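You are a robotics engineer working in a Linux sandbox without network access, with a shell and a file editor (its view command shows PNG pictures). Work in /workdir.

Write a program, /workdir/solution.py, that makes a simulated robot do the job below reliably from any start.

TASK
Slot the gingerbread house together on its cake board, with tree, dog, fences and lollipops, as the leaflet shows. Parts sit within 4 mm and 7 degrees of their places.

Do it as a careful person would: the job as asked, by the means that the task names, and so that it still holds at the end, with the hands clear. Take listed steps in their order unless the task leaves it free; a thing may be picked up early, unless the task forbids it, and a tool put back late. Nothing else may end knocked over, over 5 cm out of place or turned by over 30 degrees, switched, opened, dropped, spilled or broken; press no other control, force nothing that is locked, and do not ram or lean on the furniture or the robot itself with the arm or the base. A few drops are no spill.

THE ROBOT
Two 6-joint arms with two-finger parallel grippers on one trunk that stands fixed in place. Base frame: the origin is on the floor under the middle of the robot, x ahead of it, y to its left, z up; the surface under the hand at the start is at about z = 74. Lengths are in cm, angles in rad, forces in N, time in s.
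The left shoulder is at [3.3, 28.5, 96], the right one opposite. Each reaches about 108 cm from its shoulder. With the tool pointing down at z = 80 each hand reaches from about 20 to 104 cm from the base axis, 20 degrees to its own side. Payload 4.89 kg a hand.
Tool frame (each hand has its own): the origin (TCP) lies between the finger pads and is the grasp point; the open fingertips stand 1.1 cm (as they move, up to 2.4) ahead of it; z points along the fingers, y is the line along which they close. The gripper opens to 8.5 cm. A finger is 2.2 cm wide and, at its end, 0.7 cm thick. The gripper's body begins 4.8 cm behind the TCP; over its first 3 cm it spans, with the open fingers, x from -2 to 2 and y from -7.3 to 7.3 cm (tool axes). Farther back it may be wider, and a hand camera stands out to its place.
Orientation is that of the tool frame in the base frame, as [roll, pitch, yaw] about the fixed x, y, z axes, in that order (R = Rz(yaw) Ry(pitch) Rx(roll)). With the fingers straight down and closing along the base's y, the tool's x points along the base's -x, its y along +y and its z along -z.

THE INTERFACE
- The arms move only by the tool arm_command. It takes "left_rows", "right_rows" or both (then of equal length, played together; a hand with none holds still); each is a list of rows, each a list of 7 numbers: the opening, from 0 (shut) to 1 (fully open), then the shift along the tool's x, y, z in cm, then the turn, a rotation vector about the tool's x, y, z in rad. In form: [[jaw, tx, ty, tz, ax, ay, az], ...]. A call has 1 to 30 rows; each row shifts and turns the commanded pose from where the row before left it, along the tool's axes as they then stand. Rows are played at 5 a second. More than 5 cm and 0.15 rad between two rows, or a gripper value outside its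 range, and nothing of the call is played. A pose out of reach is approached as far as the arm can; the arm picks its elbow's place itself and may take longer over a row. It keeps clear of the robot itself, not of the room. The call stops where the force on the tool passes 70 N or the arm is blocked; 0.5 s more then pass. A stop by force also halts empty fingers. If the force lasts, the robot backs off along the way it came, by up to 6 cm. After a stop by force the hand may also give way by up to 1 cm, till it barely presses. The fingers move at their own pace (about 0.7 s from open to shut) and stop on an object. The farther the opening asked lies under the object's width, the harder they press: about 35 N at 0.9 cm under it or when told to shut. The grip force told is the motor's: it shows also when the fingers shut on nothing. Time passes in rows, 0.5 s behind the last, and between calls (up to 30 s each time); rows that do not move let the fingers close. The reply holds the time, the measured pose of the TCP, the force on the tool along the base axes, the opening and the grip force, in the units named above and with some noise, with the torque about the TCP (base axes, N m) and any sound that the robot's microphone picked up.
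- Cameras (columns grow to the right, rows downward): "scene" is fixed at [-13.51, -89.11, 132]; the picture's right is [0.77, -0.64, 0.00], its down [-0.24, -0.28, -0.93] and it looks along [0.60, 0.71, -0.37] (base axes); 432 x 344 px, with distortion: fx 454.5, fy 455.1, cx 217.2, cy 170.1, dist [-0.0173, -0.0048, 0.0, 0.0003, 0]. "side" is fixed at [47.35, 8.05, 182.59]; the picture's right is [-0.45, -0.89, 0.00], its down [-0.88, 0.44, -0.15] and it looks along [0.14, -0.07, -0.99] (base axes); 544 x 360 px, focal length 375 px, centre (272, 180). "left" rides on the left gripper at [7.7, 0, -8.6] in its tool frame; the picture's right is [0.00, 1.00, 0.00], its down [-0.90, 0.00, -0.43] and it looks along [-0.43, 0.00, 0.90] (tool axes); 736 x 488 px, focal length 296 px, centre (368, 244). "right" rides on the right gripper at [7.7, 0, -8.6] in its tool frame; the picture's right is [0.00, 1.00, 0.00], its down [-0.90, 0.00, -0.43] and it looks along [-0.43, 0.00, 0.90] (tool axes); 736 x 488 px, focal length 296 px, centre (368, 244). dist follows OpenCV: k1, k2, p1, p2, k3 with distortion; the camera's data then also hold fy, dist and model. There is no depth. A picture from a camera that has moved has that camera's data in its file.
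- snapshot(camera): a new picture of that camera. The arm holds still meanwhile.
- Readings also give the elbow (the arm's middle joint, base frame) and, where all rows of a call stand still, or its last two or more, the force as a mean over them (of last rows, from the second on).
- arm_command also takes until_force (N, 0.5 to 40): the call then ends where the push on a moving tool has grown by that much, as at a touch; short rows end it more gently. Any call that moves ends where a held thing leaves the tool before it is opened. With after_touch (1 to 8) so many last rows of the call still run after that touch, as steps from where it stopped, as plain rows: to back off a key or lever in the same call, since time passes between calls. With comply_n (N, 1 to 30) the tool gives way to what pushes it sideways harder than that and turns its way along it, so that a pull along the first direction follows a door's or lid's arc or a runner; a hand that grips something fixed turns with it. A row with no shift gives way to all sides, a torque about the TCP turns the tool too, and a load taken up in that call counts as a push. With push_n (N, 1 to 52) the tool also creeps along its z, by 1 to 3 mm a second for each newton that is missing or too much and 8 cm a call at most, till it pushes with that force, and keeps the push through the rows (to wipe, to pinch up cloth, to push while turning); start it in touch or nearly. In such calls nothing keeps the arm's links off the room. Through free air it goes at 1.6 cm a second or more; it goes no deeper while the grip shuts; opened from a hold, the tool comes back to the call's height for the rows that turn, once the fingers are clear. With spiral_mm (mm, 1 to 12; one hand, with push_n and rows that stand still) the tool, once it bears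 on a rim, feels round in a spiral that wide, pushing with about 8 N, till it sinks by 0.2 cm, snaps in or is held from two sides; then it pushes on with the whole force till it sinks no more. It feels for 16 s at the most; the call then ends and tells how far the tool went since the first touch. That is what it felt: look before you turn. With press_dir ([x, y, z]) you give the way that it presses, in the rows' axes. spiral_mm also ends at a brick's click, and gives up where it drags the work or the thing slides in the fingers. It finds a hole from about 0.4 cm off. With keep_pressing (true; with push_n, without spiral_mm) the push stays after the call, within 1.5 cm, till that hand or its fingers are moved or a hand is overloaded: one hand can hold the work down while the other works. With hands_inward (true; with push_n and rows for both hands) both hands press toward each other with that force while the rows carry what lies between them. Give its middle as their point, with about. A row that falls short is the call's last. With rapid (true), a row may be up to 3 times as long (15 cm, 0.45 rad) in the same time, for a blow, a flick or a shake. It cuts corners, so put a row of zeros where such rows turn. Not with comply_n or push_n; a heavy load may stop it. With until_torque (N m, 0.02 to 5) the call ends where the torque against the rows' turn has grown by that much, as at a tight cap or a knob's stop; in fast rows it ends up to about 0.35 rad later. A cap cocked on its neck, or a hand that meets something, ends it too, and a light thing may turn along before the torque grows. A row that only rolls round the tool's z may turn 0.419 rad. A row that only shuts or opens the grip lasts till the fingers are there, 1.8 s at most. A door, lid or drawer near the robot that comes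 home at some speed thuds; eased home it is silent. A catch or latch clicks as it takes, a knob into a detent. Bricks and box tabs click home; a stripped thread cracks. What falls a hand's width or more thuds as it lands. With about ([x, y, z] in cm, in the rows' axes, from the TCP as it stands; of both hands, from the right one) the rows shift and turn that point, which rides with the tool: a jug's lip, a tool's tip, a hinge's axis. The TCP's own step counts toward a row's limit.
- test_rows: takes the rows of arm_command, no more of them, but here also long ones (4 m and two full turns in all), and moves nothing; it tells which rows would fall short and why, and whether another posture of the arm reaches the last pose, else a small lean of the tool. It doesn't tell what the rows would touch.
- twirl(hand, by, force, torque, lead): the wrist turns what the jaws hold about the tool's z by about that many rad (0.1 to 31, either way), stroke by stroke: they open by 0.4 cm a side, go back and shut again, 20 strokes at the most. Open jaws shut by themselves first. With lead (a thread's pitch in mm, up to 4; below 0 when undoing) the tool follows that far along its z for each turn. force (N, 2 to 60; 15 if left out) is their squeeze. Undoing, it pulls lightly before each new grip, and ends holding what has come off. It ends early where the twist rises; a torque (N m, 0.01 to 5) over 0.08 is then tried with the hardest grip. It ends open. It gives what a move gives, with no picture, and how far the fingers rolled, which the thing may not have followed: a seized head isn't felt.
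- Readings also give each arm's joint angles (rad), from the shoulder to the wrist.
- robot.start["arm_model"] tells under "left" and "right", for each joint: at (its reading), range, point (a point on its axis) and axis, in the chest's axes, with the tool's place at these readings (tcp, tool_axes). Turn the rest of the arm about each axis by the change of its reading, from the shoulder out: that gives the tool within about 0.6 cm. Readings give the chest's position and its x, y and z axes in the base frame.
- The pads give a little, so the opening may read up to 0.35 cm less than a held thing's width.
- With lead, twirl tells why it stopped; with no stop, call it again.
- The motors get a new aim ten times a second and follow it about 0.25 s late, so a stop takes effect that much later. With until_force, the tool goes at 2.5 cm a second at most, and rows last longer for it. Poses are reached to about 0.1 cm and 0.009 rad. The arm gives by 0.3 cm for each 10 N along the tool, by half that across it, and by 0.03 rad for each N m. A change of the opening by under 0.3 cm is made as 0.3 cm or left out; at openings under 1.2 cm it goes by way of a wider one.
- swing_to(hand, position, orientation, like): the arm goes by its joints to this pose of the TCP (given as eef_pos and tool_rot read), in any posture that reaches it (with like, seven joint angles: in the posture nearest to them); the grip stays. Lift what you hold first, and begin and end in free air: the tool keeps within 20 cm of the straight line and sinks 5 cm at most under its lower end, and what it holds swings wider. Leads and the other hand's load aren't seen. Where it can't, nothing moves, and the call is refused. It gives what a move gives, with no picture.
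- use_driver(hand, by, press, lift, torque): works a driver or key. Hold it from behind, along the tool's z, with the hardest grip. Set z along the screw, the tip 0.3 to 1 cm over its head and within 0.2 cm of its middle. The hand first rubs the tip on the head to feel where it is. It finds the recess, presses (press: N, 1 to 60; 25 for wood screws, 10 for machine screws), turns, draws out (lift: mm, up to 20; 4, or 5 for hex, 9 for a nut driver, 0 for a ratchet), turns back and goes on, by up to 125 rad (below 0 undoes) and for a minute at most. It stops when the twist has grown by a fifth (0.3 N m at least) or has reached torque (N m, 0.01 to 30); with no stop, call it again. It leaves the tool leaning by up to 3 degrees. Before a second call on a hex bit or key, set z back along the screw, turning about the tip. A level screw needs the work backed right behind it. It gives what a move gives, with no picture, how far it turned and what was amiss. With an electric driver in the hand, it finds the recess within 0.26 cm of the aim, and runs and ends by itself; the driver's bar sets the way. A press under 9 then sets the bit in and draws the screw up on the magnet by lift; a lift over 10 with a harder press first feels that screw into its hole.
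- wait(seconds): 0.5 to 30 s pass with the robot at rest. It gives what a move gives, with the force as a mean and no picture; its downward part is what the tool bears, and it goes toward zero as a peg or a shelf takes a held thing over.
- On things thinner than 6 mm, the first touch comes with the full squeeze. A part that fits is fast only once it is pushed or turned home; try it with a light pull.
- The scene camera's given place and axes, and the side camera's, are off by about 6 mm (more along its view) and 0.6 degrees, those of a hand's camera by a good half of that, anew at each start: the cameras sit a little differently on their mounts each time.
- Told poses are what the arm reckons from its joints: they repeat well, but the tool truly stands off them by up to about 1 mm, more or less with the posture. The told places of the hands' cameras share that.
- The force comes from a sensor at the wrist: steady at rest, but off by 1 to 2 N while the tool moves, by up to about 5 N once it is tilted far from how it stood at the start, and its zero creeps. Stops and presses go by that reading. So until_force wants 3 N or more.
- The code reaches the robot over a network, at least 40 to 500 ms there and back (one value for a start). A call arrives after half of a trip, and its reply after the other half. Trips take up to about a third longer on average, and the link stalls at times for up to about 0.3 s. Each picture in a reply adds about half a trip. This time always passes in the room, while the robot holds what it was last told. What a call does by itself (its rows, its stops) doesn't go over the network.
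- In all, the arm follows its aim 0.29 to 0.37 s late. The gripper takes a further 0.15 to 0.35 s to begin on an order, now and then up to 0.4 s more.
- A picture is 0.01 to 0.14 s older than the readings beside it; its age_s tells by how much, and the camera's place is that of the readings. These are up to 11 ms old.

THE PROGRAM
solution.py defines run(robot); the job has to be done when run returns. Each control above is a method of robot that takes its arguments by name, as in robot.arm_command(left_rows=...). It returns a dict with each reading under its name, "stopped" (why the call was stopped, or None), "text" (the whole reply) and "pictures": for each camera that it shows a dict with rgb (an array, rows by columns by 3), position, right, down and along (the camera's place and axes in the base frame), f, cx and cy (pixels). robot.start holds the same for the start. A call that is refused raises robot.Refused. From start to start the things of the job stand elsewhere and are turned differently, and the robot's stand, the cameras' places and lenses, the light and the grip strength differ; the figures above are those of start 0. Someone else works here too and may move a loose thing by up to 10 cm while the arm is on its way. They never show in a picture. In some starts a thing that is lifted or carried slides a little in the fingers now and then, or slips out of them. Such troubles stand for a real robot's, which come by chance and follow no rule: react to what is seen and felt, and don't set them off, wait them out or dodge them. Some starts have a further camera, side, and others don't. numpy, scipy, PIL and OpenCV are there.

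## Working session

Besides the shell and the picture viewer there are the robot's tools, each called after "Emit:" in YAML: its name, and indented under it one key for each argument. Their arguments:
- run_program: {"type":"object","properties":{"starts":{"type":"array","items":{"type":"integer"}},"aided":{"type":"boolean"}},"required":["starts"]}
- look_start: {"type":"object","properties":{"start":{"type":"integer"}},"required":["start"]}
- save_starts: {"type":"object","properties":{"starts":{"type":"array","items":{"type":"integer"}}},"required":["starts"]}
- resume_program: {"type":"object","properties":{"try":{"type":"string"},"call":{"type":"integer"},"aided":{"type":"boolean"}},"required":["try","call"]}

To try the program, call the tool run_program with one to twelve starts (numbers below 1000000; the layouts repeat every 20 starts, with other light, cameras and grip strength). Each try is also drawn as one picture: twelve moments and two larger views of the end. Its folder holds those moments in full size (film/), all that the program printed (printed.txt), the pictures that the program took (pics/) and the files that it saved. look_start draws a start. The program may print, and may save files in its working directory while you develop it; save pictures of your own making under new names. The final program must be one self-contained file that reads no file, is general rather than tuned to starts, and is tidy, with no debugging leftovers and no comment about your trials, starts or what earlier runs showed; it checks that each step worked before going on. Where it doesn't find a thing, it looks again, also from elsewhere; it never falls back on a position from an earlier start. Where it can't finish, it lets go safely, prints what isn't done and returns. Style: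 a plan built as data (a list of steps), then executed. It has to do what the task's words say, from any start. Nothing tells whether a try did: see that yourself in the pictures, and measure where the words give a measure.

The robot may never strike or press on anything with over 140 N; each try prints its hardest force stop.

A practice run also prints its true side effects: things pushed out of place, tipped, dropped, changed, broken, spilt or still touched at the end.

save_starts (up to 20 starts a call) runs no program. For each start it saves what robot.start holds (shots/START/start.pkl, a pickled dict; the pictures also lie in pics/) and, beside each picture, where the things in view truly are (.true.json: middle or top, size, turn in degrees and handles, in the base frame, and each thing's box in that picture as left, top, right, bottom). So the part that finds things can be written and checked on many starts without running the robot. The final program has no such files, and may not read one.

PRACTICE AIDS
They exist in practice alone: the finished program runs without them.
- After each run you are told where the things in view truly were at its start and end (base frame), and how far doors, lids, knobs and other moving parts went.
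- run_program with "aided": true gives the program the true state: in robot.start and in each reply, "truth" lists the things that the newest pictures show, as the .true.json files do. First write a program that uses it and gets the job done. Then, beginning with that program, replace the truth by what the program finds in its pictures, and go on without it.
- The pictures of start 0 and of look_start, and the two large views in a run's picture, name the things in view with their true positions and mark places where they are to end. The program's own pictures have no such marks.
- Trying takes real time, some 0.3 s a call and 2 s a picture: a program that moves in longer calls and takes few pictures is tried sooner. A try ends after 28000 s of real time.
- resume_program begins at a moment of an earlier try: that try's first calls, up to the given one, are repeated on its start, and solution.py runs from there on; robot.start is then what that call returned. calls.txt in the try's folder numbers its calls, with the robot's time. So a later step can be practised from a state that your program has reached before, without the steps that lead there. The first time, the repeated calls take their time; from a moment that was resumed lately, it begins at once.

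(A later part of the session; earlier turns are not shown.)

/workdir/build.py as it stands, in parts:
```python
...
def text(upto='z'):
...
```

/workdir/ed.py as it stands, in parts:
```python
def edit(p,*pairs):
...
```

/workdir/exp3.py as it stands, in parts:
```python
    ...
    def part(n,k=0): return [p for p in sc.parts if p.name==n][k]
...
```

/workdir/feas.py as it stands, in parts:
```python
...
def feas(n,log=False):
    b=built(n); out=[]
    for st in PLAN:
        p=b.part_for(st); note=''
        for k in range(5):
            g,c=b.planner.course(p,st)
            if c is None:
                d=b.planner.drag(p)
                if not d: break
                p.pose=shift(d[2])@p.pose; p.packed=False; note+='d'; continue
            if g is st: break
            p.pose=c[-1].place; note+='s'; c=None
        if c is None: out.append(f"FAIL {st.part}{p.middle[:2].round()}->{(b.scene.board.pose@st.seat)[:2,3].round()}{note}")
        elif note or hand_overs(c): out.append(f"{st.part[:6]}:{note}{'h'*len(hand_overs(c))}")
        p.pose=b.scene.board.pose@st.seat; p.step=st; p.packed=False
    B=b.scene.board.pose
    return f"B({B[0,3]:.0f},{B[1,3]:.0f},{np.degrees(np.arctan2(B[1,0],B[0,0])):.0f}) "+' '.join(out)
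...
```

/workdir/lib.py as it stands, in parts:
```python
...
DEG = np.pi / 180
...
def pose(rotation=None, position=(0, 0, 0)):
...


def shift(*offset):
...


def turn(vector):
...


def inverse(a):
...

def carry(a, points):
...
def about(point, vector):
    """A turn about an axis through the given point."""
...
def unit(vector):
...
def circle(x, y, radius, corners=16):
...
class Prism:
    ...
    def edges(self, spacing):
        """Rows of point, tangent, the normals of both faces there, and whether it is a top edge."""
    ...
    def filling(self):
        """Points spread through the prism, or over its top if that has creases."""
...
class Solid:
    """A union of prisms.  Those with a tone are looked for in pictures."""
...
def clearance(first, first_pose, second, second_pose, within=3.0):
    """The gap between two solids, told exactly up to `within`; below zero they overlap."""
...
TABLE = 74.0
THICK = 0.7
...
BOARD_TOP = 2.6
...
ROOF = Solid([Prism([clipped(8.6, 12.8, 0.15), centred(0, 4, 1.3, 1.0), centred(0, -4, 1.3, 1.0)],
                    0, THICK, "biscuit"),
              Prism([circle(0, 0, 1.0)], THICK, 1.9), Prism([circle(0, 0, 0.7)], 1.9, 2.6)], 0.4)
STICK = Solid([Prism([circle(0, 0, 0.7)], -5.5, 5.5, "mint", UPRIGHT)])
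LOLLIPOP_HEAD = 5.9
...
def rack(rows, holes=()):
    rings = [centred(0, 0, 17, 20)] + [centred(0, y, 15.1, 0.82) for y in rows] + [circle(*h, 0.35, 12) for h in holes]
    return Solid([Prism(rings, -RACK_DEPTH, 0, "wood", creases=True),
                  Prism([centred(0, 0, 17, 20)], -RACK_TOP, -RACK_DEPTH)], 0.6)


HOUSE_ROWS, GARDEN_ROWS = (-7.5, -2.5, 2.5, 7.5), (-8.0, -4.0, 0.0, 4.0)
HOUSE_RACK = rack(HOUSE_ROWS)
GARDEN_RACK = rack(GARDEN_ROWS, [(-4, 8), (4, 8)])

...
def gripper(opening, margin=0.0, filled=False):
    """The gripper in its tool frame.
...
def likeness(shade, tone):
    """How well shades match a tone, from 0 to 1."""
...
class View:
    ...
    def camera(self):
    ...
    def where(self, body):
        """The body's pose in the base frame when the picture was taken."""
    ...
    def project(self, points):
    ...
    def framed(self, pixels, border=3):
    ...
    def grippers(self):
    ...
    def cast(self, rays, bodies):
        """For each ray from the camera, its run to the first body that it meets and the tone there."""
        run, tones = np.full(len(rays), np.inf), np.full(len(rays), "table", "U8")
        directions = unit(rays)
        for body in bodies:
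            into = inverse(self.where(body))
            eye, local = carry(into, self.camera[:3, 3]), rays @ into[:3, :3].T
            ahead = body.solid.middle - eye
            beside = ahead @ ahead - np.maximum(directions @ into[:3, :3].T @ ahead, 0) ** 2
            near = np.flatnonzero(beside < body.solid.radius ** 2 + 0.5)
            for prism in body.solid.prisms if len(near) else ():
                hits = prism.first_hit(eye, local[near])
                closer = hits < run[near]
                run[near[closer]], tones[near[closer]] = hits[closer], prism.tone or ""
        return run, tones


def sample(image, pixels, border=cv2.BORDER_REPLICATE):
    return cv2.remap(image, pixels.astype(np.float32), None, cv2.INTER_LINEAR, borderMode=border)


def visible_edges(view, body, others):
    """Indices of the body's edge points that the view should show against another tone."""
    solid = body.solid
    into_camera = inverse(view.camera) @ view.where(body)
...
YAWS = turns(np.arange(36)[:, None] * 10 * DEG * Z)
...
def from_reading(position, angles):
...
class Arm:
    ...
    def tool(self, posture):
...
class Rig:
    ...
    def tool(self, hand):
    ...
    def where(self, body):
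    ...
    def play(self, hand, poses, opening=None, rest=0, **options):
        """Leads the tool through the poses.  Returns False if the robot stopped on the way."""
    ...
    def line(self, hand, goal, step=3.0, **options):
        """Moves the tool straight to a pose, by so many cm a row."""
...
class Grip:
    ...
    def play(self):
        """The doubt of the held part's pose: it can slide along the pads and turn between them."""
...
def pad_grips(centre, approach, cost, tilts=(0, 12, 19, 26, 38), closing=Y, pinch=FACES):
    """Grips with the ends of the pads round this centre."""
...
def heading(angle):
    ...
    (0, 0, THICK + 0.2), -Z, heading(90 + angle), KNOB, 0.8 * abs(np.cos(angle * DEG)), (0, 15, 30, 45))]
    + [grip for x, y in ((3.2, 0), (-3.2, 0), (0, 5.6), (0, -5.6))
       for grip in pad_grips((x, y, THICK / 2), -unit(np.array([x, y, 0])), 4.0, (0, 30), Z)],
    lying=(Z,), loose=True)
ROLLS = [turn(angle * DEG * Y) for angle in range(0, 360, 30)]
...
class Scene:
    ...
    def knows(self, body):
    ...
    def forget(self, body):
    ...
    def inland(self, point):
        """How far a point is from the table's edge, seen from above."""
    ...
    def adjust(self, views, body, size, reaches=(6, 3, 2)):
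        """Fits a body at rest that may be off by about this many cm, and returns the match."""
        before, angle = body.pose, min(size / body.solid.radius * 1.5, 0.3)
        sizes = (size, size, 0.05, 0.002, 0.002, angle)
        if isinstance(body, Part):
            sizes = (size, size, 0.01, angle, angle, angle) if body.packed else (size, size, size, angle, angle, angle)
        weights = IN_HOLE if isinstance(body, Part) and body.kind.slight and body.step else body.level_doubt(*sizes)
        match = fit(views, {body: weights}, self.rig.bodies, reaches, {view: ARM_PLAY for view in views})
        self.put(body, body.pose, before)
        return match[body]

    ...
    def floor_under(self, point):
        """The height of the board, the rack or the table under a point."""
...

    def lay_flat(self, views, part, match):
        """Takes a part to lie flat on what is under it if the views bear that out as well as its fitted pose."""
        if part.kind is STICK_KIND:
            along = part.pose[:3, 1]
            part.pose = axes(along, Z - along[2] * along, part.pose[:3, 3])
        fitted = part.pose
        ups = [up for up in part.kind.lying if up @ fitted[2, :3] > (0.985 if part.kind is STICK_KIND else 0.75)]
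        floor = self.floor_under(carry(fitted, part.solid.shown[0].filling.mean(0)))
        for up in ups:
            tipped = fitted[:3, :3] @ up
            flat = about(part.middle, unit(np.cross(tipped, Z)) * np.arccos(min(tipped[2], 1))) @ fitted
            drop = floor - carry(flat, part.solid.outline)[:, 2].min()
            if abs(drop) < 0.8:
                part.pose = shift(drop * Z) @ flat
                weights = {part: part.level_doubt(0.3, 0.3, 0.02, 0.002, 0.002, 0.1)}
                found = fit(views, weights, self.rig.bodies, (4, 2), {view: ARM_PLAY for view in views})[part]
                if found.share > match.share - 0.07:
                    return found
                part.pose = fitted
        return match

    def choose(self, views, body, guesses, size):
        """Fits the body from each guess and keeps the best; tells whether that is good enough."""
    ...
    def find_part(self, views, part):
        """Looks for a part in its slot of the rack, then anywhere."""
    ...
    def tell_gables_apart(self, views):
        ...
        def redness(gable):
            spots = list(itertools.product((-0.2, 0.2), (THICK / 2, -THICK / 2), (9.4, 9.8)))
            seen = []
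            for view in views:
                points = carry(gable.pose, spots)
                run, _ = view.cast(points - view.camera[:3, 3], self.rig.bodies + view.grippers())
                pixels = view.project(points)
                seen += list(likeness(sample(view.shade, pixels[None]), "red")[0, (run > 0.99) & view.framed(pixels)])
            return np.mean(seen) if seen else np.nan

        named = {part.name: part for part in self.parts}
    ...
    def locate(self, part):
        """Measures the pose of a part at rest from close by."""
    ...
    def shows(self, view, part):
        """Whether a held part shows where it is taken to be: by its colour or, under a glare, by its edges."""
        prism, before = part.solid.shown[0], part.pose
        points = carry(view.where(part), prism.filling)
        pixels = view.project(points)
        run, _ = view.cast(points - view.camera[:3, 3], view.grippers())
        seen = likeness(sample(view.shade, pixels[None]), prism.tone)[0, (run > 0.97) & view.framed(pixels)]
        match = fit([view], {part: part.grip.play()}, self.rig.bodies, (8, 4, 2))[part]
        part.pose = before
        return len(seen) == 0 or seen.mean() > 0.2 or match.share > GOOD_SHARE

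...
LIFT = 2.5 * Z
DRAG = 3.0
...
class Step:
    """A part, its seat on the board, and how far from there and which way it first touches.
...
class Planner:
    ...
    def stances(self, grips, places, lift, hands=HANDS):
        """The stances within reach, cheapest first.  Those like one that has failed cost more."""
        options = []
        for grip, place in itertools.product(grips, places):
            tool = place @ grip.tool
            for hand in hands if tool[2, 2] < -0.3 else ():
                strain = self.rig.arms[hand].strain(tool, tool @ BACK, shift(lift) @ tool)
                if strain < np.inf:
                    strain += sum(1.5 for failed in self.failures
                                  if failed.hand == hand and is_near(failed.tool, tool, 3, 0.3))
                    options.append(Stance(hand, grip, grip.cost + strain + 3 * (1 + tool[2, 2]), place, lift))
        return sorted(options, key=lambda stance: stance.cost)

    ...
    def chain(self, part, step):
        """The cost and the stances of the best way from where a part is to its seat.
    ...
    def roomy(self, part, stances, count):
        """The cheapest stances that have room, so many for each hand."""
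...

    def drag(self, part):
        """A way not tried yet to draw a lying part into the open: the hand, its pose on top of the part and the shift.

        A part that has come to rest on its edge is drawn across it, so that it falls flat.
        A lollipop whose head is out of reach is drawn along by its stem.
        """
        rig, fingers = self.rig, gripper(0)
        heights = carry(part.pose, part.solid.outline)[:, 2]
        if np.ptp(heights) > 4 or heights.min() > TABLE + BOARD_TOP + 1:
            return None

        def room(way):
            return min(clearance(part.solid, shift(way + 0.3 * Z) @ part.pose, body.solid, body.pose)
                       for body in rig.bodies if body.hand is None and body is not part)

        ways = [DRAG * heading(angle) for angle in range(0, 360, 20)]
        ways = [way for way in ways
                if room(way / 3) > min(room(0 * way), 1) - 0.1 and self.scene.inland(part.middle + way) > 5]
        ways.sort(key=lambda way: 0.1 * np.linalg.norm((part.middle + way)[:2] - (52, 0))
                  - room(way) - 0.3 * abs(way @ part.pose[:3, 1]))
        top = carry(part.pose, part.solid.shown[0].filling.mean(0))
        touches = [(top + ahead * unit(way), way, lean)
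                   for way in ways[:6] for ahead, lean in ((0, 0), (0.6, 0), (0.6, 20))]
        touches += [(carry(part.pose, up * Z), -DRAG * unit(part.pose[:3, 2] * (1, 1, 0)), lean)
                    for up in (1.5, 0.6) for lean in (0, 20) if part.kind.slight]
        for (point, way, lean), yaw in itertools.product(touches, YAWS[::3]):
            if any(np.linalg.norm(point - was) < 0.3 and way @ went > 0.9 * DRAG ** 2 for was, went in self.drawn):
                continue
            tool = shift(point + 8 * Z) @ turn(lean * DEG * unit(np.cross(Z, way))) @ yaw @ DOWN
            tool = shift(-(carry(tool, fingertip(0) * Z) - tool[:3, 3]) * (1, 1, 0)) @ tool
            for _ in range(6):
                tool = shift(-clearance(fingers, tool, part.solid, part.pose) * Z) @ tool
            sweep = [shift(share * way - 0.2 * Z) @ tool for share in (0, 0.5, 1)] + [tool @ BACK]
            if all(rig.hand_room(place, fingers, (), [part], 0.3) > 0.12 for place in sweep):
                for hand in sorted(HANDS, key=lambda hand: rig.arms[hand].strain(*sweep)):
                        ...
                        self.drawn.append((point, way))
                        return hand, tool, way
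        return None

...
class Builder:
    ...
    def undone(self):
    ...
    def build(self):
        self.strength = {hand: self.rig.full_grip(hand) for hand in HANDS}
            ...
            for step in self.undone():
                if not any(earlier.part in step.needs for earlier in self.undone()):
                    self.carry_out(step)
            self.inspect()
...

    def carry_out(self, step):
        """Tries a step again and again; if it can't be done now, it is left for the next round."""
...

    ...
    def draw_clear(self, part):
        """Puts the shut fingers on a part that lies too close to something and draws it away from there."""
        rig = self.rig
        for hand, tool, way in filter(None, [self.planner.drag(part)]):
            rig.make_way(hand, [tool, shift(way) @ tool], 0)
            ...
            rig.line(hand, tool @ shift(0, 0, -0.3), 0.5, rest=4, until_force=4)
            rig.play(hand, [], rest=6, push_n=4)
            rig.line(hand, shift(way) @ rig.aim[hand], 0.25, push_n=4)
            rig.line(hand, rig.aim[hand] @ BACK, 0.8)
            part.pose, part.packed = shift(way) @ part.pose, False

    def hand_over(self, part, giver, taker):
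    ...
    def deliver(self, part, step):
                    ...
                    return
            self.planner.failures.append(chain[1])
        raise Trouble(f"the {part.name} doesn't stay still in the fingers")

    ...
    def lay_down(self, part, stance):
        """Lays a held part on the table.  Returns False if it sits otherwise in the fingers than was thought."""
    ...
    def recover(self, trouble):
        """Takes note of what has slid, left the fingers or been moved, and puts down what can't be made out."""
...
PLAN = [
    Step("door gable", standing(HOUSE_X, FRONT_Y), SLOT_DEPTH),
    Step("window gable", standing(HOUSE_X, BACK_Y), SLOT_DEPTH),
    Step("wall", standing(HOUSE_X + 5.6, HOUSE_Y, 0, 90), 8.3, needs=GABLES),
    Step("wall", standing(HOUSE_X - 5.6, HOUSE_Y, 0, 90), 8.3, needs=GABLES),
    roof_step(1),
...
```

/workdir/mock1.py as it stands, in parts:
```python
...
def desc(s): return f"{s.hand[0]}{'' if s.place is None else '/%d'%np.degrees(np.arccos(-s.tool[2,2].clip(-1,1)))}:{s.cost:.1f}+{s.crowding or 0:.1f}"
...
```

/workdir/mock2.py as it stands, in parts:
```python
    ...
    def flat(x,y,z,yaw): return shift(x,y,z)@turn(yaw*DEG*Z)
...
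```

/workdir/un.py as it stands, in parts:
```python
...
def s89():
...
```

```bash
cd /workdir && cat ed.py && cat > e1.py <<'E'
from ed import edit
edit('src/c_vision.py',("""        return run, tones


def sample(""","""        return run, tones

    def tone_at(self, points, tone, bodies=()):
        \"\"\"How well the picture shows a tone at those of the points that the bodies and the grippers leave in sight.\"\"\"
        run, _ = self.cast(points - self.camera[:3, 3], [*bodies, *self.grippers()])
        pixels = self.project(points)
        return likeness(sample(self.shade, pixels[None]), tone)[0, (run > 0.99) & self.framed(pixels)]


def sample("""))
edit('src/f_scene.py',("""            seen = []
            for view in views:
                points = carry(gable.pose, spots)
                run, _ = view.cast(points - view.camera[:3, 3], self.rig.bodies + view.grippers())
                pixels = view.project(points)
                seen += list(likeness(sample(view.shade, pixels[None]), "red")[0, (run > 0.99) & view.framed(pixels)])
            return np.mean(seen) if seen else np.nan
""","""            seen = [value for view in views for value in view.tone_at(carry(gable.pose, spots), "red", self.rig.bodies)]
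            return np.mean(seen) if seen else np.nan
"""),
("""        points = carry(view.where(part), prism.filling)
        pixels = view.project(points)
        run, _ = view.cast(points - view.camera[:3, 3], view.grippers())
        seen = likeness(sample(view.shade, pixels[None]), prism.tone)[0, (run > 0.97) & view.framed(pixels)]
""","""        seen = view.tone_at(carry(view.where(part), prism.filling), prism.tone)
"""),
("""    def lay_flat(self""","""    def tell_faces_apart(self, views, panel):
        \"\"\"A roof panel has the same outline from both sides, but only one of them has the knob.\"\"\"
        others, vote = [body for body in self.rig.bodies if body is not panel], 0
        for view, sign, twist in ((view, *side) for view in views for side in ((1, np.eye(4)), (-1, OVERTURNED))):
            place = panel.pose @ twist
            if unit(view.camera[:3, 3] - place[:3, 3]) @ place[:3, 2] > 0.35:
                spots = carry(place, KNOB_MIDDLE + 0.3 * np.vstack([np.eye(3), -np.eye(3)]))
                vote += sign * (0.5 - view.tone_at(spots, "biscuit", others)).sum()
        if vote < 0:
            panel.pose = panel.pose @ OVERTURNED

    def lay_flat(self"""),
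("""            if isinstance(body, Part):
                match = self.lay_flat""","""            if body.solid is ROOF:
                self.tell_faces_apart(views, body)
            if isinstance(body, Part):
                match = self.lay_flat"""))
edit('src/b_models.py',("""STICK = Solid(""","""KNOB_MIDDLE = 1.6 * Z
OVERTURNED = about(THICK / 2 * Z, np.pi * Y)
STICK = Solid("""),
("""[circle(*h, 0.35, 12) for h in holes]""","""[circle(*h, 0.38, 12) for h in holes]"""),
("""HOUSE_RACK = rack(HOUSE_ROWS)
GARDEN_RACK = rack(GARDEN_ROWS, [(-4, 8), (4, 8)])""","""RACK_HOLES = [(-4.0, 8.2), (4.0, 8.2)]
HOUSE_RACK = rack(HOUSE_ROWS)
GARDEN_RACK = rack(GARDEN_ROWS, RACK_HOLES)"""))
edit('src/e_kit.py',("""    + [grip for x, y in ((3.2, 0), (-3.2, 0), (0, 5.6), (0, -5.6))
       for grip in pad_grips((x, y, THICK / 2), -unit(np.array([x, y, 0])), 4.0, (0, 30), Z)],
""","""    + [grip for side in (1, -1) for grip in pad_grips((0, side * 5.6, THICK / 2), -side * Y, 4.0, (0, 30), Z)]
    + [grip for side in (1, -1) for y in (0, 2, -2)
       for grip in pad_grips((side * 3.2, y, THICK / 2), -side * X, 4.0 + abs(y) / 2, (0, 17, 34, 50), Z)],
"""))
edit('src/g_planner.py',("tool[2, 2] < -0.3 else ()","tool[2, 2] < -0.25 else ()"),
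("""    def drag(self, part):
        \"\"\"A way not tried yet to draw a lying part into the open: the hand, its pose on top of the part and the shift.

        A part that has come to rest on its edge is drawn across it, so that it falls flat.
        A lollipop whose head is out of reach is drawn along by its stem.
        \"\"\"
        rig, fingers = self.rig, gripper(0)
        heights = carry(part.pose, part.solid.outline)[:, 2]
        if np.ptp(heights) > 4 or heights.min() > TABLE + BOARD_TOP + 1:
            return None

        def room(way):
            return min(clearance(part.solid, shift(way + 0.3 * Z) @ part.pose, body.solid, body.pose)
                       for body in rig.bodies if body.hand is None and body is not part)

        ways = [DRAG * heading(angle) for angle in range(0, 360, 20)]
        ways = [way for way in ways
                if room(way / 3) > min(room(0 * way), 1) - 0.1 and self.scene.inland(part.middle + way) > 5]
        ways.sort(key=lambda way: 0.1 * np.linalg.norm((part.middle + way)[:2] - (52, 0))
                  - room(way) - 0.3 * abs(way @ part.pose[:3, 1]))
        top = carry(part.pose, part.solid.shown[0].filling.mean(0))
        touches = [(top + ahead * unit(way), way, lean)
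                   for way in ways[:6] for ahead, lean in ((0, 0), (0.6, 0), (0.6, 20))]
        touches += [(carry(part.pose, up * Z), -DRAG * unit(part.pose[:3, 2] * (1, 1, 0)), lean)
                    for up in (1.5, 0.6) for lean in (0, 20) if part.kind.slight]
        for (point, way, lean), yaw in itertools.product(touches, YAWS[::3]):
""","""    def pulls(self, part):
        \"\"\"Ways to draw a part into the open: how it lies under the fingers, where they press, the shift, their lean.

        A part that has come to rest on its edge is drawn across it, so that it falls flat.
        A lollipop whose head is out of reach is drawn along by its stem.
        \"\"\"
        def room(way):
            return min(clearance(part.solid, shift(way + 0.3 * Z) @ part.pose, body.solid, body.pose)
                       for body in self.rig.bodies if body.hand is None and body is not part)

        ways = [DRAG * heading(angle) for angle in range(0, 360, 20)]
        ways = [way for way in ways
                if room(way / 3) > min(room(0 * way), 1) - 0.1 and self.scene.inland(part.middle + way) > 5]
        ways.sort(key=lambda way: 0.1 * np.linalg.norm((part.middle + way)[:2] - (52, 0))
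                  - room(way) - 0.3 * abs(way @ part.pose[:3, 1]))
        if part.solid is ROOF and part.pose[2, 2] < -0.7:
            return self.rockings(part, ways)
        heights = carry(part.pose, part.solid.outline)[:, 2]
        if np.ptp(heights) > 4 or heights.min() > TABLE + BOARD_TOP + 1:
            return []
        top, pulls = carry(part.pose, part.solid.shown[0].filling.mean(0)), []
        for leans in ((0, 20), (40, 55)):
            pulls += [(part.pose, top + ahead * unit(way), way, lean)
                      for way in ways[:6] for ahead, lean in ((0, leans[0]), (0.6, leans[0]), (0.6, leans[1]))]
            pulls += [(part.pose, carry(part.pose, up * Z), -DRAG * unit(part.pose[:3, 2] * (1, 1, 0)), lean)
                      for up in (1.5, 0.6) for lean in leans if part.kind.slight]
        return pulls

    def rockings(self, panel, ways):
        \"\"\"Pulls for a roof panel that lies on its knob: the side that is pressed goes down and the other one up.

        Those come first after which a hand has room to take the raised edge.
        \"\"\"
        def is_hemmed_in(option):
            way, place = option
            floors = [self.scene.floor_under(knob + run * way) for run in (0, 1.3)]
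            return floors[0] != floors[1] or not self.roomy(
                panel, self.stances(panel.kind.grips, [shift(way) @ place], LIFT), 1)

        knob, low = carry(panel.pose, KNOB_MIDDLE), -2.6 * np.copysign(1, panel.pose[2, 0]) * X
        options = itertools.product(ways, (panel.pose, about(knob, np.pi * Z) @ panel.pose))
        return [(place, carry(place, low), way, lean)
                for way, place in sorted(options, key=is_hemmed_in) for lean in (0, 20)]

    def drag(self, part):
        \"\"\"A pull not tried yet: the hand, its pose on top of the part, the shift and where the part will lie.\"\"\"
        rig, fingers = self.rig, gripper(0)
        for (lie, point, way, lean), yaw in itertools.product(self.pulls(part), YAWS[::3]):
"""),
("""part.solid, part.pose) * Z) @ tool""","""part.solid, lie) * Z) @ tool"""),
("""                        return hand, tool, way
""","""                        return hand, tool, way, shift(way) @ lie
"""))
edit('src/h_builder.py',("for hand, tool, way in filter","for hand, tool, way, place in filter"),
("""            rig.play(hand, [], rest=6, push_n=4)
            rig.line(hand, shift(way) @ rig.aim[hand], 0.25, push_n=4)
""","""            pressing = dict(push_n=4, press_dir=(-tool[2, :3]).tolist())
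            rig.play(hand, [], rest=6, **pressing)
            rig.line(hand, shift(way) @ rig.aim[hand], 0.25, **pressing)
"""),
("part.pose, part.packed = shift(way) @ part.pose, False","part.pose, part.packed = place, False"))
E
python3 e1.py && cat build.py && grep -n "def about" -A5 src/a_geometry.py && python3 -c "
from build import text
open('lib.py','w').write(text())" && sed -i 's/p.pose=shift(d\[2\])@p.pose/p.pose=d[3]/' feas.py && cat > t62.py <<'E'
from un import *
b,view,T,roof=s89(); sc=b.scene
V=[view(c) for c in (409,412,414,417)]; print(sc.find_part(V,roof),roof.middle,roof.pose[2,2]); P=roof.pose
for cs in ([419,421],[423,425],[427,429],[431,433]):
    for tw in (np.eye(4),OVERTURNED):
        print(cs,sc.choose([view(c) for c in cs],roof,[P@tw],.5),roof.middle,roof.pose[2,2].round(2))
roof.pose=P
import time;t=time.time()
print(b.planner.chain(roof,PLAN[5])[1]); d=b.planner.drag(roof); print(d,time.time()-t); roof.pose=d[3]
from mock1 import desc
print([desc(s) for s in b.planner.chain(roof,PLAN[5])[1]],time.time()-t)
E
OMP_NUM_THREADS=1 python3 t62.py
```

```text
def edit(p,*pairs):
    s=open(p).read()
    for a,b in pairs:
        assert s.count(a)==1,(p,a,s.count(a))
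        s=s.replace(a,b)
    open(p,'w').write(s)
def between(p,a,b,new):
    s=open(p).read(); i=s.index(a); j=s.index(b,i) if b else len(s); open(p,'w').write(s[:i]+new+s[j:])
import glob,sys
def text(upto='z'):
    return ''.join(open(f).read() for f in sorted(glob.glob('/workdir/src/*.py')) if f.split('/')[-1][0]<=upto)
if __name__=='__main__':
    t=text()
    open('/workdir/lib.py','w').write(t)
    for extra in sys.argv[1:]: t+='\n\n'+open(extra).read()
    open('/workdir/solution.py','w').write(t)
81:def about(point, vector):
82-    """A turn about an axis through the given point."""
83-    return shift(point) @ turn(vector) @ shift(-np.asarray(point, float))
84-
85-
86-def unit(vector):
True [61.91  9.07 77.9 ] -0.9028257904962536
[419, 421] True [61.93  9.08 77.84] -0.9
[419, 421] True [61.93  9.08 77.84] -0.9
[423, 425] True [61.93  9.07 77.85] -0.9
[423, 425] True [61.93  9.07 77.85] -0.9
[427, 429] True [61.93  9.07 77.85] -0.9
[427, 429] True [61.93  9.07 77.85] -0.9
[431, 433] True [61.93  9.09 77.85] -0.9
[431, 433] True [61.93  9.09 77.85] -0.9
None
('left', array([[-1.  ,  0.  ,  0.  , 61.9 ],
       [ 0.  ,  1.  ,  0.  ,  5.9 ],
       [ 0.  ,  0.  , -1.  , 80.68],
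       [ 0.  ,  0.  ,  0.  ,  1.  ]]), array([-2.82, -1.03, -0.  ]), array([[-0.  , -1.  ,  0.  , 59.09],
       [-0.9 ,  0.  ,  0.43,  7.22],
       [-0.43,  0.  , -0.9 , 79.07],
       [ 0.  ,  0.  ,  0.  ,  1.  ]])) 5.78499698638916
['l/64:6.7+0.0', 'r/23:1.3+0.0'] 8.342096328735352
```

```bash
cd /workdir && cat > e2.py <<'E'
from ed import edit
edit('src/h_builder.py',("""        for _ in range(6):
            goal, chain""","""        missed = []
        for _ in range(7):
            goal, chain"""),
("""            self.planner.failures.append(chain[1])
        raise""","""            self.planner.failures += missed[-1:]
            missed.append(chain[1])
        raise"""),
("""                if not any(earlier.part in step.needs for earlier in self.undone()):
""","""                if not any(earlier.part in step.needs for earlier in self.undone()) and self.is_free(step):
"""),
("""    def carry_out(self, step):""","""    def is_free(self, step):
        \"\"\"Whether no other part lies across a step's seat.\"\"\"
        solid, seat = next(p.solid for p in self.scene.parts if p.name == step.part), self.scene.board.pose @ step.seat
        strays = [p for p in self.scene.parts if self.scene.knows(p) and not (p.step or p.hand or p.name == step.part)]
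        return all(clearance(solid, seat, stray.solid, stray.pose) > 0 for stray in strays)

    def carry_out(self, step):"""))
edit('src/f_scene.py',("""        for view, sign, twist in ((view, *side) for view in views for side in ((1, np.eye(4)), (-1, OVERTURNED))):
            place = panel.pose @ twist
""","""        for view, (sign, place) in itertools.product(views, ((1, panel.pose), (-1, panel.pose @ OVERTURNED))):
"""))
E
python3 e2.py && cat > mkres2.py <<'E'
"""resume solution for 043_start89 after the third drop"""
import sys
from build import text
open('lib.py','w').write(text())
from un import *
b,view,T,roof=s89(); sc=b.scene; ls=lambda x: x.tolist() if isinstance(x,np.ndarray) else x
roof.pose=shift(62,4,88); sc.forget(roof)
cams={h:dict(mount=ls(m.pose),nominal=ls(b.rig.nominal[h]),gains=ls(m.gains),f=view(409 if h=='left' else 412).focal) for h,m in b.rig.mounts.items()}
state=dict(cams=cams,bodies=[(k,x.name,ls(x.pose),None,sc.knows(x)) for k,x in enumerate([sc.board,sc.leaflet]+sc.racks+sc.parts)],arm_model=b.rig.robot.start['arm_model'],strength=23.7)
t=text()+'\n\n'+open('devrun.py').read()+'\nimport json\n_STATE=json.loads(%r)\n'%json.dumps(state,default=ls)+open('devres.py').read()
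for e in sys.argv[1:]: t+='\n\n'+open(e).read()
open('solution.py','w').write(t)
E
cat > exp16.py <<'E'
def _go(b):
    b.carry_out(PLAN[5])
E
python3 mkres2.py exp16.py; (cp lib.py bg/lib.py; cd bg && cp ../{mock0,mock1,mock2,top,feas,dv,base,mont}.py . && ln -sf ../leaflets.pkl . && OMP_NUM_THREADS=1 nohup nice -n 19 python3 feas.py 438 476 307 308 316 201 206 210 133 101 > ../f2.txt 2>&1 &)
```

```text
(no output)
```

Emit:
resume_program:
  try: "043_start89"
  call: 404
  aided: true

```text
start 89: the program ran to its end; ended at 1044 s after 0 calls; force stops 5, the hardest at 101 N; side effects: gingerhouse roof on the floor; gingerhouse rack a is still touched; picture: runs/046_start89/film.png
truly, at the start (base frame, cm): cake board middle [59.3, -0.2, 75.3], turned -89.0 degrees; window gable middle [75.3, 26.5, 81.1], turned -90.0 degrees; door gable middle [70.3, 26.6, 81.1], turned -90.0 degrees; gingerbread wall middle [60.3, 26.6, 78.0], turned -90.0 degrees; gingerbread wall middle [65.3, 26.6, 78.0], turned -90.0 degrees; roof panel middle [46.2, 39.3, 75.3], turned -164.0 degrees; roof panel middle [46.8, -37.0, 75.3], turned -10.0 degrees; peppermint stick middle [39.7, -4.8, 74.7], turned 171.0 degrees; forked tree half middle [72.5, -26.3, 78.7], turned -101.0 degrees; pointed tree half middle [71.1, -34.0, 79.2], turned -101.0 degrees; gingerbread dog middle [67.9, -29.2, 77.8], turned -101.0 degrees; gingerbread fence middle [64.7, -24.8, 76.7], turned -101.0 degrees; gingerbread fence middle [63.2, -32.5, 76.7], turned -101.0 degrees; red lollipop middle [49.4, -25.2, 74.5], turned -67.0 degrees; yellow lollipop middle [76.3, -14.7, 74.5], turned -99.0 degrees; biscuit rack middle [67.8, 26.6, 75.0], turned -90.0 degrees
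truly, at the end (base frame, cm): cake board middle [59.3, -0.2, 75.3], turned -89.0 degrees; window gable middle [66.3, -5.9, 81.8], turned -88.0 degrees; door gable middle [58.3, -6.1, 81.8], turned -88.0 degrees; gingerbread wall middle [62.4, -11.6, 80.1], turned -178.0 degrees; gingerbread wall middle [62.2, -0.5, 80.1], turned 1.0 degrees; roof panel middle [44.0, 18.8, 1.3], turned 69.0 degrees; roof panel middle [62.4, -10.4, 86.9], turned 91.0 degrees; peppermint stick middle [39.7, -4.8, 74.7], turned 171.0 degrees; forked tree half middle [72.5, -26.3, 78.7], turned -101.0 degrees; pointed tree half middle [71.1, -34.0, 79.2], turned -101.0 degrees; gingerbread dog middle [67.9, -29.2, 77.8], turned -101.0 degrees; gingerbread fence middle [64.7, -24.8, 76.7], turned -101.0 degrees; gingerbread fence middle [63.2, -32.5, 76.7], turned -101.0 degrees; red lollipop middle [49.4, -25.2, 74.5], turned -67.0 degrees; yellow lollipop middle [76.3, -14.7, 74.5], turned -99.0 degrees; biscuit rack middle [67.6, 26.5, 75.0], turned -90.0 degrees
roof panel: the roof panel wasn't found
roof panel: the roof panel wasn't found
roof panel: the roof panel wasn't found
roof panel: the roof panel wasn't found
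roof panel: the roof panel wasn't found
roof panel: the roof panel wasn't found
roof panel: the roof panel wasn't found
roof panel: the roof panel wasn't found
roof panel: the roof panel wasn't found
roof panel: the roof panel wasn't found
roof panel: the roof panel wasn't found
roof panel: the roof panel wasn't found
roof panel: the roof panel wasn't found
roof panel: the roof panel wasn't found
undone ['roof panel', 'peppermint stick', 'forked tree half', 'pointed tree half', 'dog', 'fence', 'fence', 'red lollipop', 'yellow lollipop']
```

```bash
cd /workdir; cat f2.txt; wc -l runs/046_start89/calls.txt; tail -3 runs/046_start89/calls.txt; grep -c "cmd" runs/046_start89/trace.txt; head -30 runs/046_start89/trace.txt | cut -c1-220; tail -3 runs/046_start89/trace.txt | cut -c1-200; ls runs/046_start89/film; sed -n '338,350p;400,408p' runs/046_start89/calls.txt | tr '\n' ';'
```

```text
438 B(76,9,-163) FAIL forked tree half[ 83. -18.]->[88.  8.] pointe:h 43s
476 B(78,8,176) red lo:dd 60s
307 B(71,10,73) red lo:s FAIL yellow lollipop[82. 17.]->[82. 17.]s 46s
308 B(74,4,71) red lo:s FAIL yellow lollipop[85. 11.]->[85. 11.]s 31s
316 B(82,-6,13) FAIL wall[81. 27.]->[92. -0.] 36s
201 B(76,4,-89) FAIL red lollipop[ 98. -22.]->[68.  3.] 42s
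206 B(79,-1,-107) FAIL red lollipop[ 91. -11.]->[71.  0.] 34s
210 B(70,8,3) red lo:d 29s
133 B(74,4,168)  55s
101 B(79,1,-161) FAIL forked tree half[ 82. -28.]->[90. -1.] pointe:h FAIL dog[ 79. -33.]->[85.  5.] 32s
404 runs/046_start89/calls.txt
402 1040.9 s arm_command
403 1042.3 s arm_command
404 1043.9 s arm_command
0
[0] carry_out roof panel t=1044 cpu=1
[0]  locate roof panel
[0]   hunt roof panel
[0]    has_moved cake board
[0]     fit [] cake board 0/0=0.00 [0. 0. 0.][ 0. 0. -0.]
[0]     -> False
[0]    has_moved garden rack
[0]     fit [] garden rack 0/0=0.00 [0. 0. 0.][ 0. 0. -0.]
[0]     -> False
[0]    has_moved house rack
[0]     fit [] house rack 0/0=0.00 [0. 0. 0.][-0. 0. -0.]
[0]     -> False
[0]    find_part roof panel
[0]     -> False vs truth [-0.4 14.4  2.4] tilt 35
[0]    has_moved cake board
[0]     fit [] cake board 0/0=0.00 [0. 0. 0.][ 0. 0. -0.]
[0]     -> False
[0]    has_moved garden rack
[0]     fit [] garden rack 0/0=0.00 [0. 0. 0.][ 0. 0. -0.]
[0]     -> False
[0]    has_moved house rack
[0]     fit [] house rack 0/0=0.00 [0. 0. 0.][-0. 0. -0.]
[0]     -> False
[0]    find_part roof panel
[0]     -> False vs truth [-0.4 14.4  2.4] tilt 35
[0]    has_moved cake board
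[0]     fit [] cake board 0/0=0.00 [0. 0. 0.][ 0. 0. -0.]
[0]     -> False
[0]    has_moved garden rack
[0]     fit [] garden rack 0/0=0.00 [0. 0. 0.][ 0. 0. -0.]
[0]   TROUBLE the roof panel wasn't found
[0]  recover
[0] end cpu 107.70770735
00_914s.png
01_914s.png
02_964s.png
03_964s.png
04_964s.png
05_964s.png
06_1015s.png
07_1015s.png
08_1015s.png
09_1015s.png
10_1044s.png
11_1044s.png
338 902.2 s arm_command;339 908.1 s arm_command;340 908.3 s snapshot;341 911.8 s arm_command;342 914.1 s arm_command;343 916.5 s arm_command;344 918.7 s arm_command;345 925.2 s arm_command;346 926.7 s arm_command;347 932.0 s arm_command;348 938.6 s arm_command;349 938.8 s snapshot;350 946.0 s arm_command;400 1038.8 s snapshot;401 1039.0 s snapshot;402 1040.9 s arm_command;403 1042.3 s arm_command;404 1043.9 s arm_command;
```

```bash
cd /workdir && python3 - <<'E'
s=open('mkres2.py').read()
s=s.replace("roof.pose=shift(62,4,88); sc.forget(roof)","roof.pose=inverse(from_reading([46.3,39.32,77.27],[3.141,-0.003,1.843]))@roof.pose; roof.hand='left'").replace("ls(x.pose),None,","ls(x.pose),x.hand,")
open('mkres2.py','w').write(s)
E
cat > exp16.py <<'E'
class _Stop(BaseException): pass
def _upside(b,x,y,yaw):
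    P=shift(x,y,0)@turn(yaw*DEG*Z)@turn(25.5*DEG*Y)@turn(np.pi*X)
    return shift((b.scene.floor_under(P[:3,3])-carry(P,ROOF.prisms[0].edges(.4)[:,:3])[:,2].min())*Z)@P
def _place(b,roof,P):
    step=Step('roof panel',inverse(b.scene.board.pose)@P,1.5)
    for _ in range(5):
        _,c=b.planner.chain(roof,step); _t('TEST chain',*map(_desc,c or ()))
        if c[0].hand!=c[1].hand: b.hand_over(roof,*c[:2]); continue
        if b.lay_down(roof,c[1]): return
def _rock(b,roof):
    b.scene.locate(roof); lie=about(carry(roof.pose,KNOB_MIDDLE),np.pi*Z)@roof.pose
    b.planner.pulls=lambda p:[(lie,carry(lie,-2.6*np.copysign(1,lie[2,0])*X),.2*X,0)]
    b.draw_clear(roof); del b.planner.pulls
def _go(b):
    roof=[p for p in b.scene.parts if p.hand][0]
    b.rig.line('left',shift(2.5*Z)@b.rig.aim['left'],.6,rest=2)
    for k,(x,y,yaw,rock) in enumerate(TRIALS):
        _t('TEST',k); print('TEST',k)
        try:
            _place(b,roof,_upside(b,x,y,yaw))
            if rock: _rock(b,roof)
        except Trouble as e: print('set-up',e); b.recover(e)
        b.scene.forget(roof); _t('TEST recover',k)
        def stop(*a): raise _Stop
        if k<len(TRIALS)-1: b.set_in=stop
        try: b.carry_out(PLAN[5])
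        except _Stop: del b.set_in; print('ready to set in')
        if not roof.hand: break
TRIALS=[(61.9,10.5,-90,1),(48,33,-70,1)]
E
python3 mkres2.py exp16.py
```

```text
(no output)
```

Emit:
resume_program:
  try: "043_start89"
  call: 343
  aided: true

```text
start 89: the program ran to its end; ended at 1694 s after 239 calls; force stops 0; side effects: none; picture: runs/047_start89/film.png
truly, at the start (base frame, cm): cake board middle [59.3, -0.2, 75.3], turned -89.0 degrees; window gable middle [75.3, 26.5, 81.1], turned -90.0 degrees; door gable middle [70.3, 26.6, 81.1], turned -90.0 degrees; gingerbread wall middle [60.3, 26.6, 78.0], turned -90.0 degrees; gingerbread wall middle [65.3, 26.6, 78.0], turned -90.0 degrees; roof panel middle [46.2, 39.3, 75.3], turned -164.0 degrees; roof panel middle [46.8, -37.0, 75.3], turned -10.0 degrees; peppermint stick middle [39.7, -4.8, 74.7], turned 171.0 degrees; forked tree half middle [72.5, -26.3, 78.7], turned -101.0 degrees; pointed tree half middle [71.1, -34.0, 79.2], turned -101.0 degrees; gingerbread dog middle [67.9, -29.2, 77.8], turned -101.0 degrees; gingerbread fence middle [64.7, -24.8, 76.7], turned -101.0 degrees; gingerbread fence middle [63.2, -32.5, 76.7], turned -101.0 degrees; red lollipop middle [49.4, -25.2, 74.5], turned -67.0 degrees; yellow lollipop middle [76.3, -14.7, 74.5], turned -99.0 degrees; biscuit rack middle [67.8, 26.6, 75.0], turned -90.0 degrees
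truly, at the end (base frame, cm): cake board middle [59.3, -0.2, 75.3], turned -89.0 degrees; window gable middle [66.3, -6.0, 81.8], turned -89.0 degrees; door gable middle [58.4, -6.1, 81.8], turned -89.0 degrees; gingerbread wall middle [62.4, -11.6, 80.1], turned -179.0 degrees; gingerbread wall middle [62.2, -0.5, 80.1], turned 1.0 degrees; roof panel middle [62.2, -1.6, 86.9], turned -89.0 degrees; roof panel middle [62.5, -10.4, 86.9], turned 91.0 degrees; peppermint stick middle [39.7, -4.8, 74.7], turned 171.0 degrees; forked tree half middle [72.5, -26.3, 78.7], turned -101.0 degrees; pointed tree half middle [71.1, -34.0, 79.2], turned -101.0 degrees; gingerbread dog middle [67.9, -29.2, 77.8], turned -101.0 degrees; gingerbread fence middle [64.7, -24.8, 76.7], turned -101.0 degrees; gingerbread fence middle [63.2, -32.5, 76.7], turned -101.0 degrees; red lollipop middle [49.4, -25.2, 74.5], turned -67.0 degrees; yellow lollipop middle [76.3, -14.7, 74.5], turned -99.0 degrees
TEST 0
roof panel: no grip had room to take the roof panel to its seat
ready to set in
TEST 1
undone ['peppermint stick', 'forked tree half', 'pointed tree half', 'dog', 'fence', 'fence', 'red lollipop', 'yellow lollipop']
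```

```bash
cd /workdir && cp solution_043.py solution.py; grep -v " fit " runs/047_start89/trace.txt | grep -vE "has_moved|-> False$|approach" | cut -c1-170 | sed 's/  */ /g' | head -150
```

```text
[1] TEST 0
[1] TEST chain l:w2.0:0.0+0.0 r:w0.7:4.0+0.0 l/64:w0.7:6.6+0.0
[1] hand_over roof panel
[8] gauge roof panel
[8] -> vs truth [-0.04 0.02 -0.03] tilt 50
[12] sighted
[12] -> [-0.01 0.01 -0.01][-0. -0. 0.]
[12] grasp roof panel right
[17] seq 0.62>0.72/0.2 0.62>0.72/2.8
[17] pinch True tries 2 err before [-0.01 0.09 0.02][ 0. 0.1 -0.2] moved [ 0.01 -0.03 0.01][-0. -0. 0.] dF [-0.1 -0.2 -0.2]
[17] -> width 0.72 grip 2.8 [ 0.2 -0.3 1.4]
[20] TEST chain r:w0.7:0.0+0.0 l/64:w0.7:6.6+0.0
[20] hand_over roof panel
[28] gauge roof panel
[28] -> vs truth [ 0.03 -0.02 -0.06] tilt 90
[30] sighted
[30] -> [ 0. 0.04 -0. ][ 0.2 0. -0.1]
[30] grasp roof panel left
[35] seq 0.62>0.68/2.4 0.62>0.68/3.2
[35] pinch True tries 2 err before [ 0.04 0.05 -0.02][-0. 0.2 0.1] moved [ 0.01 -0.02 0.01][ 0.1 -0. 0.1] dF [-0.4 0.2 0. ]
[35] -> width 0.68 grip 3.2 [-2.4 1.3 0.4]
[38] TEST chain l:w0.7:0.0+0.0 l/64:w0.7:6.6+0.0
[38] lay_down roof panel
[46] gauge roof panel
[46] -> vs truth [-0. 0.04 -0.02] tilt 154
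[49] -> True
[49] locate roof panel
[53] -> [61.83 11.24 77.87] vs truth [-0.07 0.04 -0.03] tilt 155
[53] draw_clear roof panel
[59] TEST recover 0
[59] carry_out roof panel t=1098 cpu=7
[59] locate roof panel
[59] hunt roof panel
[72] find_part roof panel
[72] -> True vs truth [ 0.06 0.03 -0.03] tilt 155
[77] -> [61.97 11.44 77.84] vs truth [ 0.07 0.04 -0.06] tilt 155
[77] chain cpu 2.1
[77] draw_clear roof panel
[83] recover
[83] locate roof panel
[88] hunt roof panel
[99] find_part roof panel
[99] -> True vs truth [-0.02 -0.02 -0.03] tilt 155
[103] -> [61.84 11.47 77.89] vs truth [-0.06 -0.03 -0.01] tilt 155
[103] chain l/64:w0.7:6.6+0.0 r/23:w2.0:1.3+0.0 cpu 2.8
[105] sighted
[105] -> [-0.08 0.01 0.04][0.1 0.1 0.1]
[105] grasp roof panel left
[108] seq 0.62>0.68/3.9
[108] pinch True tries 1 err before [-0. -0. -0.04][-0.2 0.1 0.1] moved [-0. 0. 0.][ 0. -0. 0.] dF [-0.4 0. -0.3]
[108] -> width 0.68 grip 3.9 [-3.7 1. -1.1]
[109] chain l:w0.7:0.0+0.0 r/23:w2.0:1.3+0.0 cpu 2.1
[109] hand_over roof panel
[118] gauge roof panel
[118] -> vs truth [-0.03 0.02 0.03] tilt 53
[120] sighted
[120] -> [ 0.05 0.01 -0.04][-0.1 0.3 -0. ]
[120] grasp roof panel right
[123] seq 1.82>1.95/5.3
[123] pinch True tries 1 err before [ 0. 0.02 -0.05][-0.1 -0.2 0.2] moved [-0.02 -0.01 -0.01][ 0.2 0.5 -0.1] dF [-0.8 0.3 0.2]
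[123] -> width 1.95 grip 5.3 [-0.7 1.3 2.2]
[127] chain r:w2.0:0.0+0.0 r/23:w2.0:1.3+0.0 cpu 0.1
[127] TEST 1
[127] TEST chain r:w2.0:0.0+0.0 l/64:w0.7:6.3+0.0
[127] hand_over roof panel
[134] gauge roof panel
[134] -> vs truth [-0.06 0.07 0.04] tilt 51
[136] sighted
[136] -> [ 0.01 -0. -0.01][ 0. -0. -0.]
[136] grasp roof panel left
[139] seq 0.62>0.72/4.1
[139] pinch True tries 1 err before [-0.05 -0.01 0. ][-0.1 0. 0.1] moved [ 0. -0. 0.][ 0. -0. -0.] dF [ 0.3 0.3 -0.1]
[139] -> width 0.72 grip 4.1 [-1. 1.8 0.7]
[142] TEST chain l:w0.7:0.0+0.0 l/64:w0.7:6.3+0.0
[142] lay_down roof panel
[150] gauge roof panel
[150] -> vs truth [-0.01 -0.04 -0.02] tilt 154
[153] -> True
[153] locate roof panel
[157] -> [47.78 33.6 75.27] vs truth [-0.02 0. -0.03] tilt 155
[157] draw_clear roof panel
[160] cmd left {'until_force': 4} pos [46.7 36.55 78.56] F [1.2 0.6 1.1] w 0.0 | stopped in row 11 (left hand): the force on the tool changed | 
[163] TEST recover 1
[163] carry_out roof panel t=1452 cpu=32
[163] locate roof panel
[163] hunt roof panel
[176] find_part roof panel
[176] -> True vs truth [ 0.02 -0.03 -0.05] tilt 155
[181] -> [47.42 34.69 75.25] vs truth [ 0.02 -0.01 -0.05] tilt 155
[181] chain l/64:w0.7:5.9+0.0 r/23:w2.0:1.3+0.0 cpu 2.6
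[186] sighted
[186] -> [0.03 0.01 0.01][-0.1 -0. 0.1]
[186] grasp roof panel left
[191] seq 0.62>0.68/1.7 0.62>0.68/2.9
[191] pinch True tries 2 err before [-0.02 -0.01 -0.02][-0.2 0.1 0.1] moved [ 0. -0.01 -0. ][ 0.1 -0.2 -0.1] dF [ 0. 0. -0.2]
[191] -> width 0.68 grip 2.9 [ 1.6 -5.9 -0.1]
[192] chain l:w0.7:0.0+0.0 r/23:w2.0:1.3+0.0 cpu 2.0
[192] hand_over roof panel
[199] gauge roof panel
[199] -> vs truth [0.07 0.01 0.04] tilt 52
[201] sighted
[201] -> [-0.05 -0. -0.02][0.1 0.2 0. ]
[201] grasp roof panel right
[204] seq 1.82>1.95/5.3
[204] pinch True tries 1 err before [ 0.03 -0.01 -0.01][-0.1 0.1 0. ] moved [-0. -0.01 0. ][ 0. -0. 0.] dF [-0.2 0.4 0. ]
[204] -> width 1.95 grip 5.3 [-0.4 1.6 2.2]
[208] chain r:w2.0:0.0+0.0 r/23:w2.0:1.3+0.0 cpu 0.1
[208] set_in roof panel
[217] gauge roof panel
[217] -> vs truth [-0.03 -0.04 0.04] tilt 34
[217] line_up
[217] -> vs truth [-0.03 -0.04 0.05] tilt 34
[217] lower roof panel
 0.02 -0.03 1.48 rot [-0.13 -0.1 0.03] F [-0.1 -0.1 -0.4] g 4.8
 0.00 -0.00 1.42 rot [-0.13 -0.1 0.03] F [-0.2 0.1 -0.3] g 4.5
 0.02 0.03 1.12 rot [-0.02 -0.13 0.11] F [-0.2 -0.1 0.2] g 5.0
 0.00 -0.01 0.76 rot [ 0.01 -0.08 0.1 ] F [-0.2 0.4 -0.1] g 4.1
 0.02 0.04 0.45 rot [-0.13 -0.1 0.03] F [-0.7 0.1 0.2] g 5.0
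 0.01 0.04 0.17 rot [-0.13 -0.1 0.03] F [-0.3 -0.4 0.5] g 4.4
 0.04 0.05 -0.10 rot [-0.07 -0.1 0.13] F [-0.9 0.2 1.7] g 5.7
[230] gauge roof panel
[230] -> vs truth [ 0.04 -0.04 0.07] tilt 35
[232] -> True
[236] is_seated roof panel
[236] -> True vs truth [-0.04 -0.15 0.05] tilt 35
[239] end cpu 44.092203709
```

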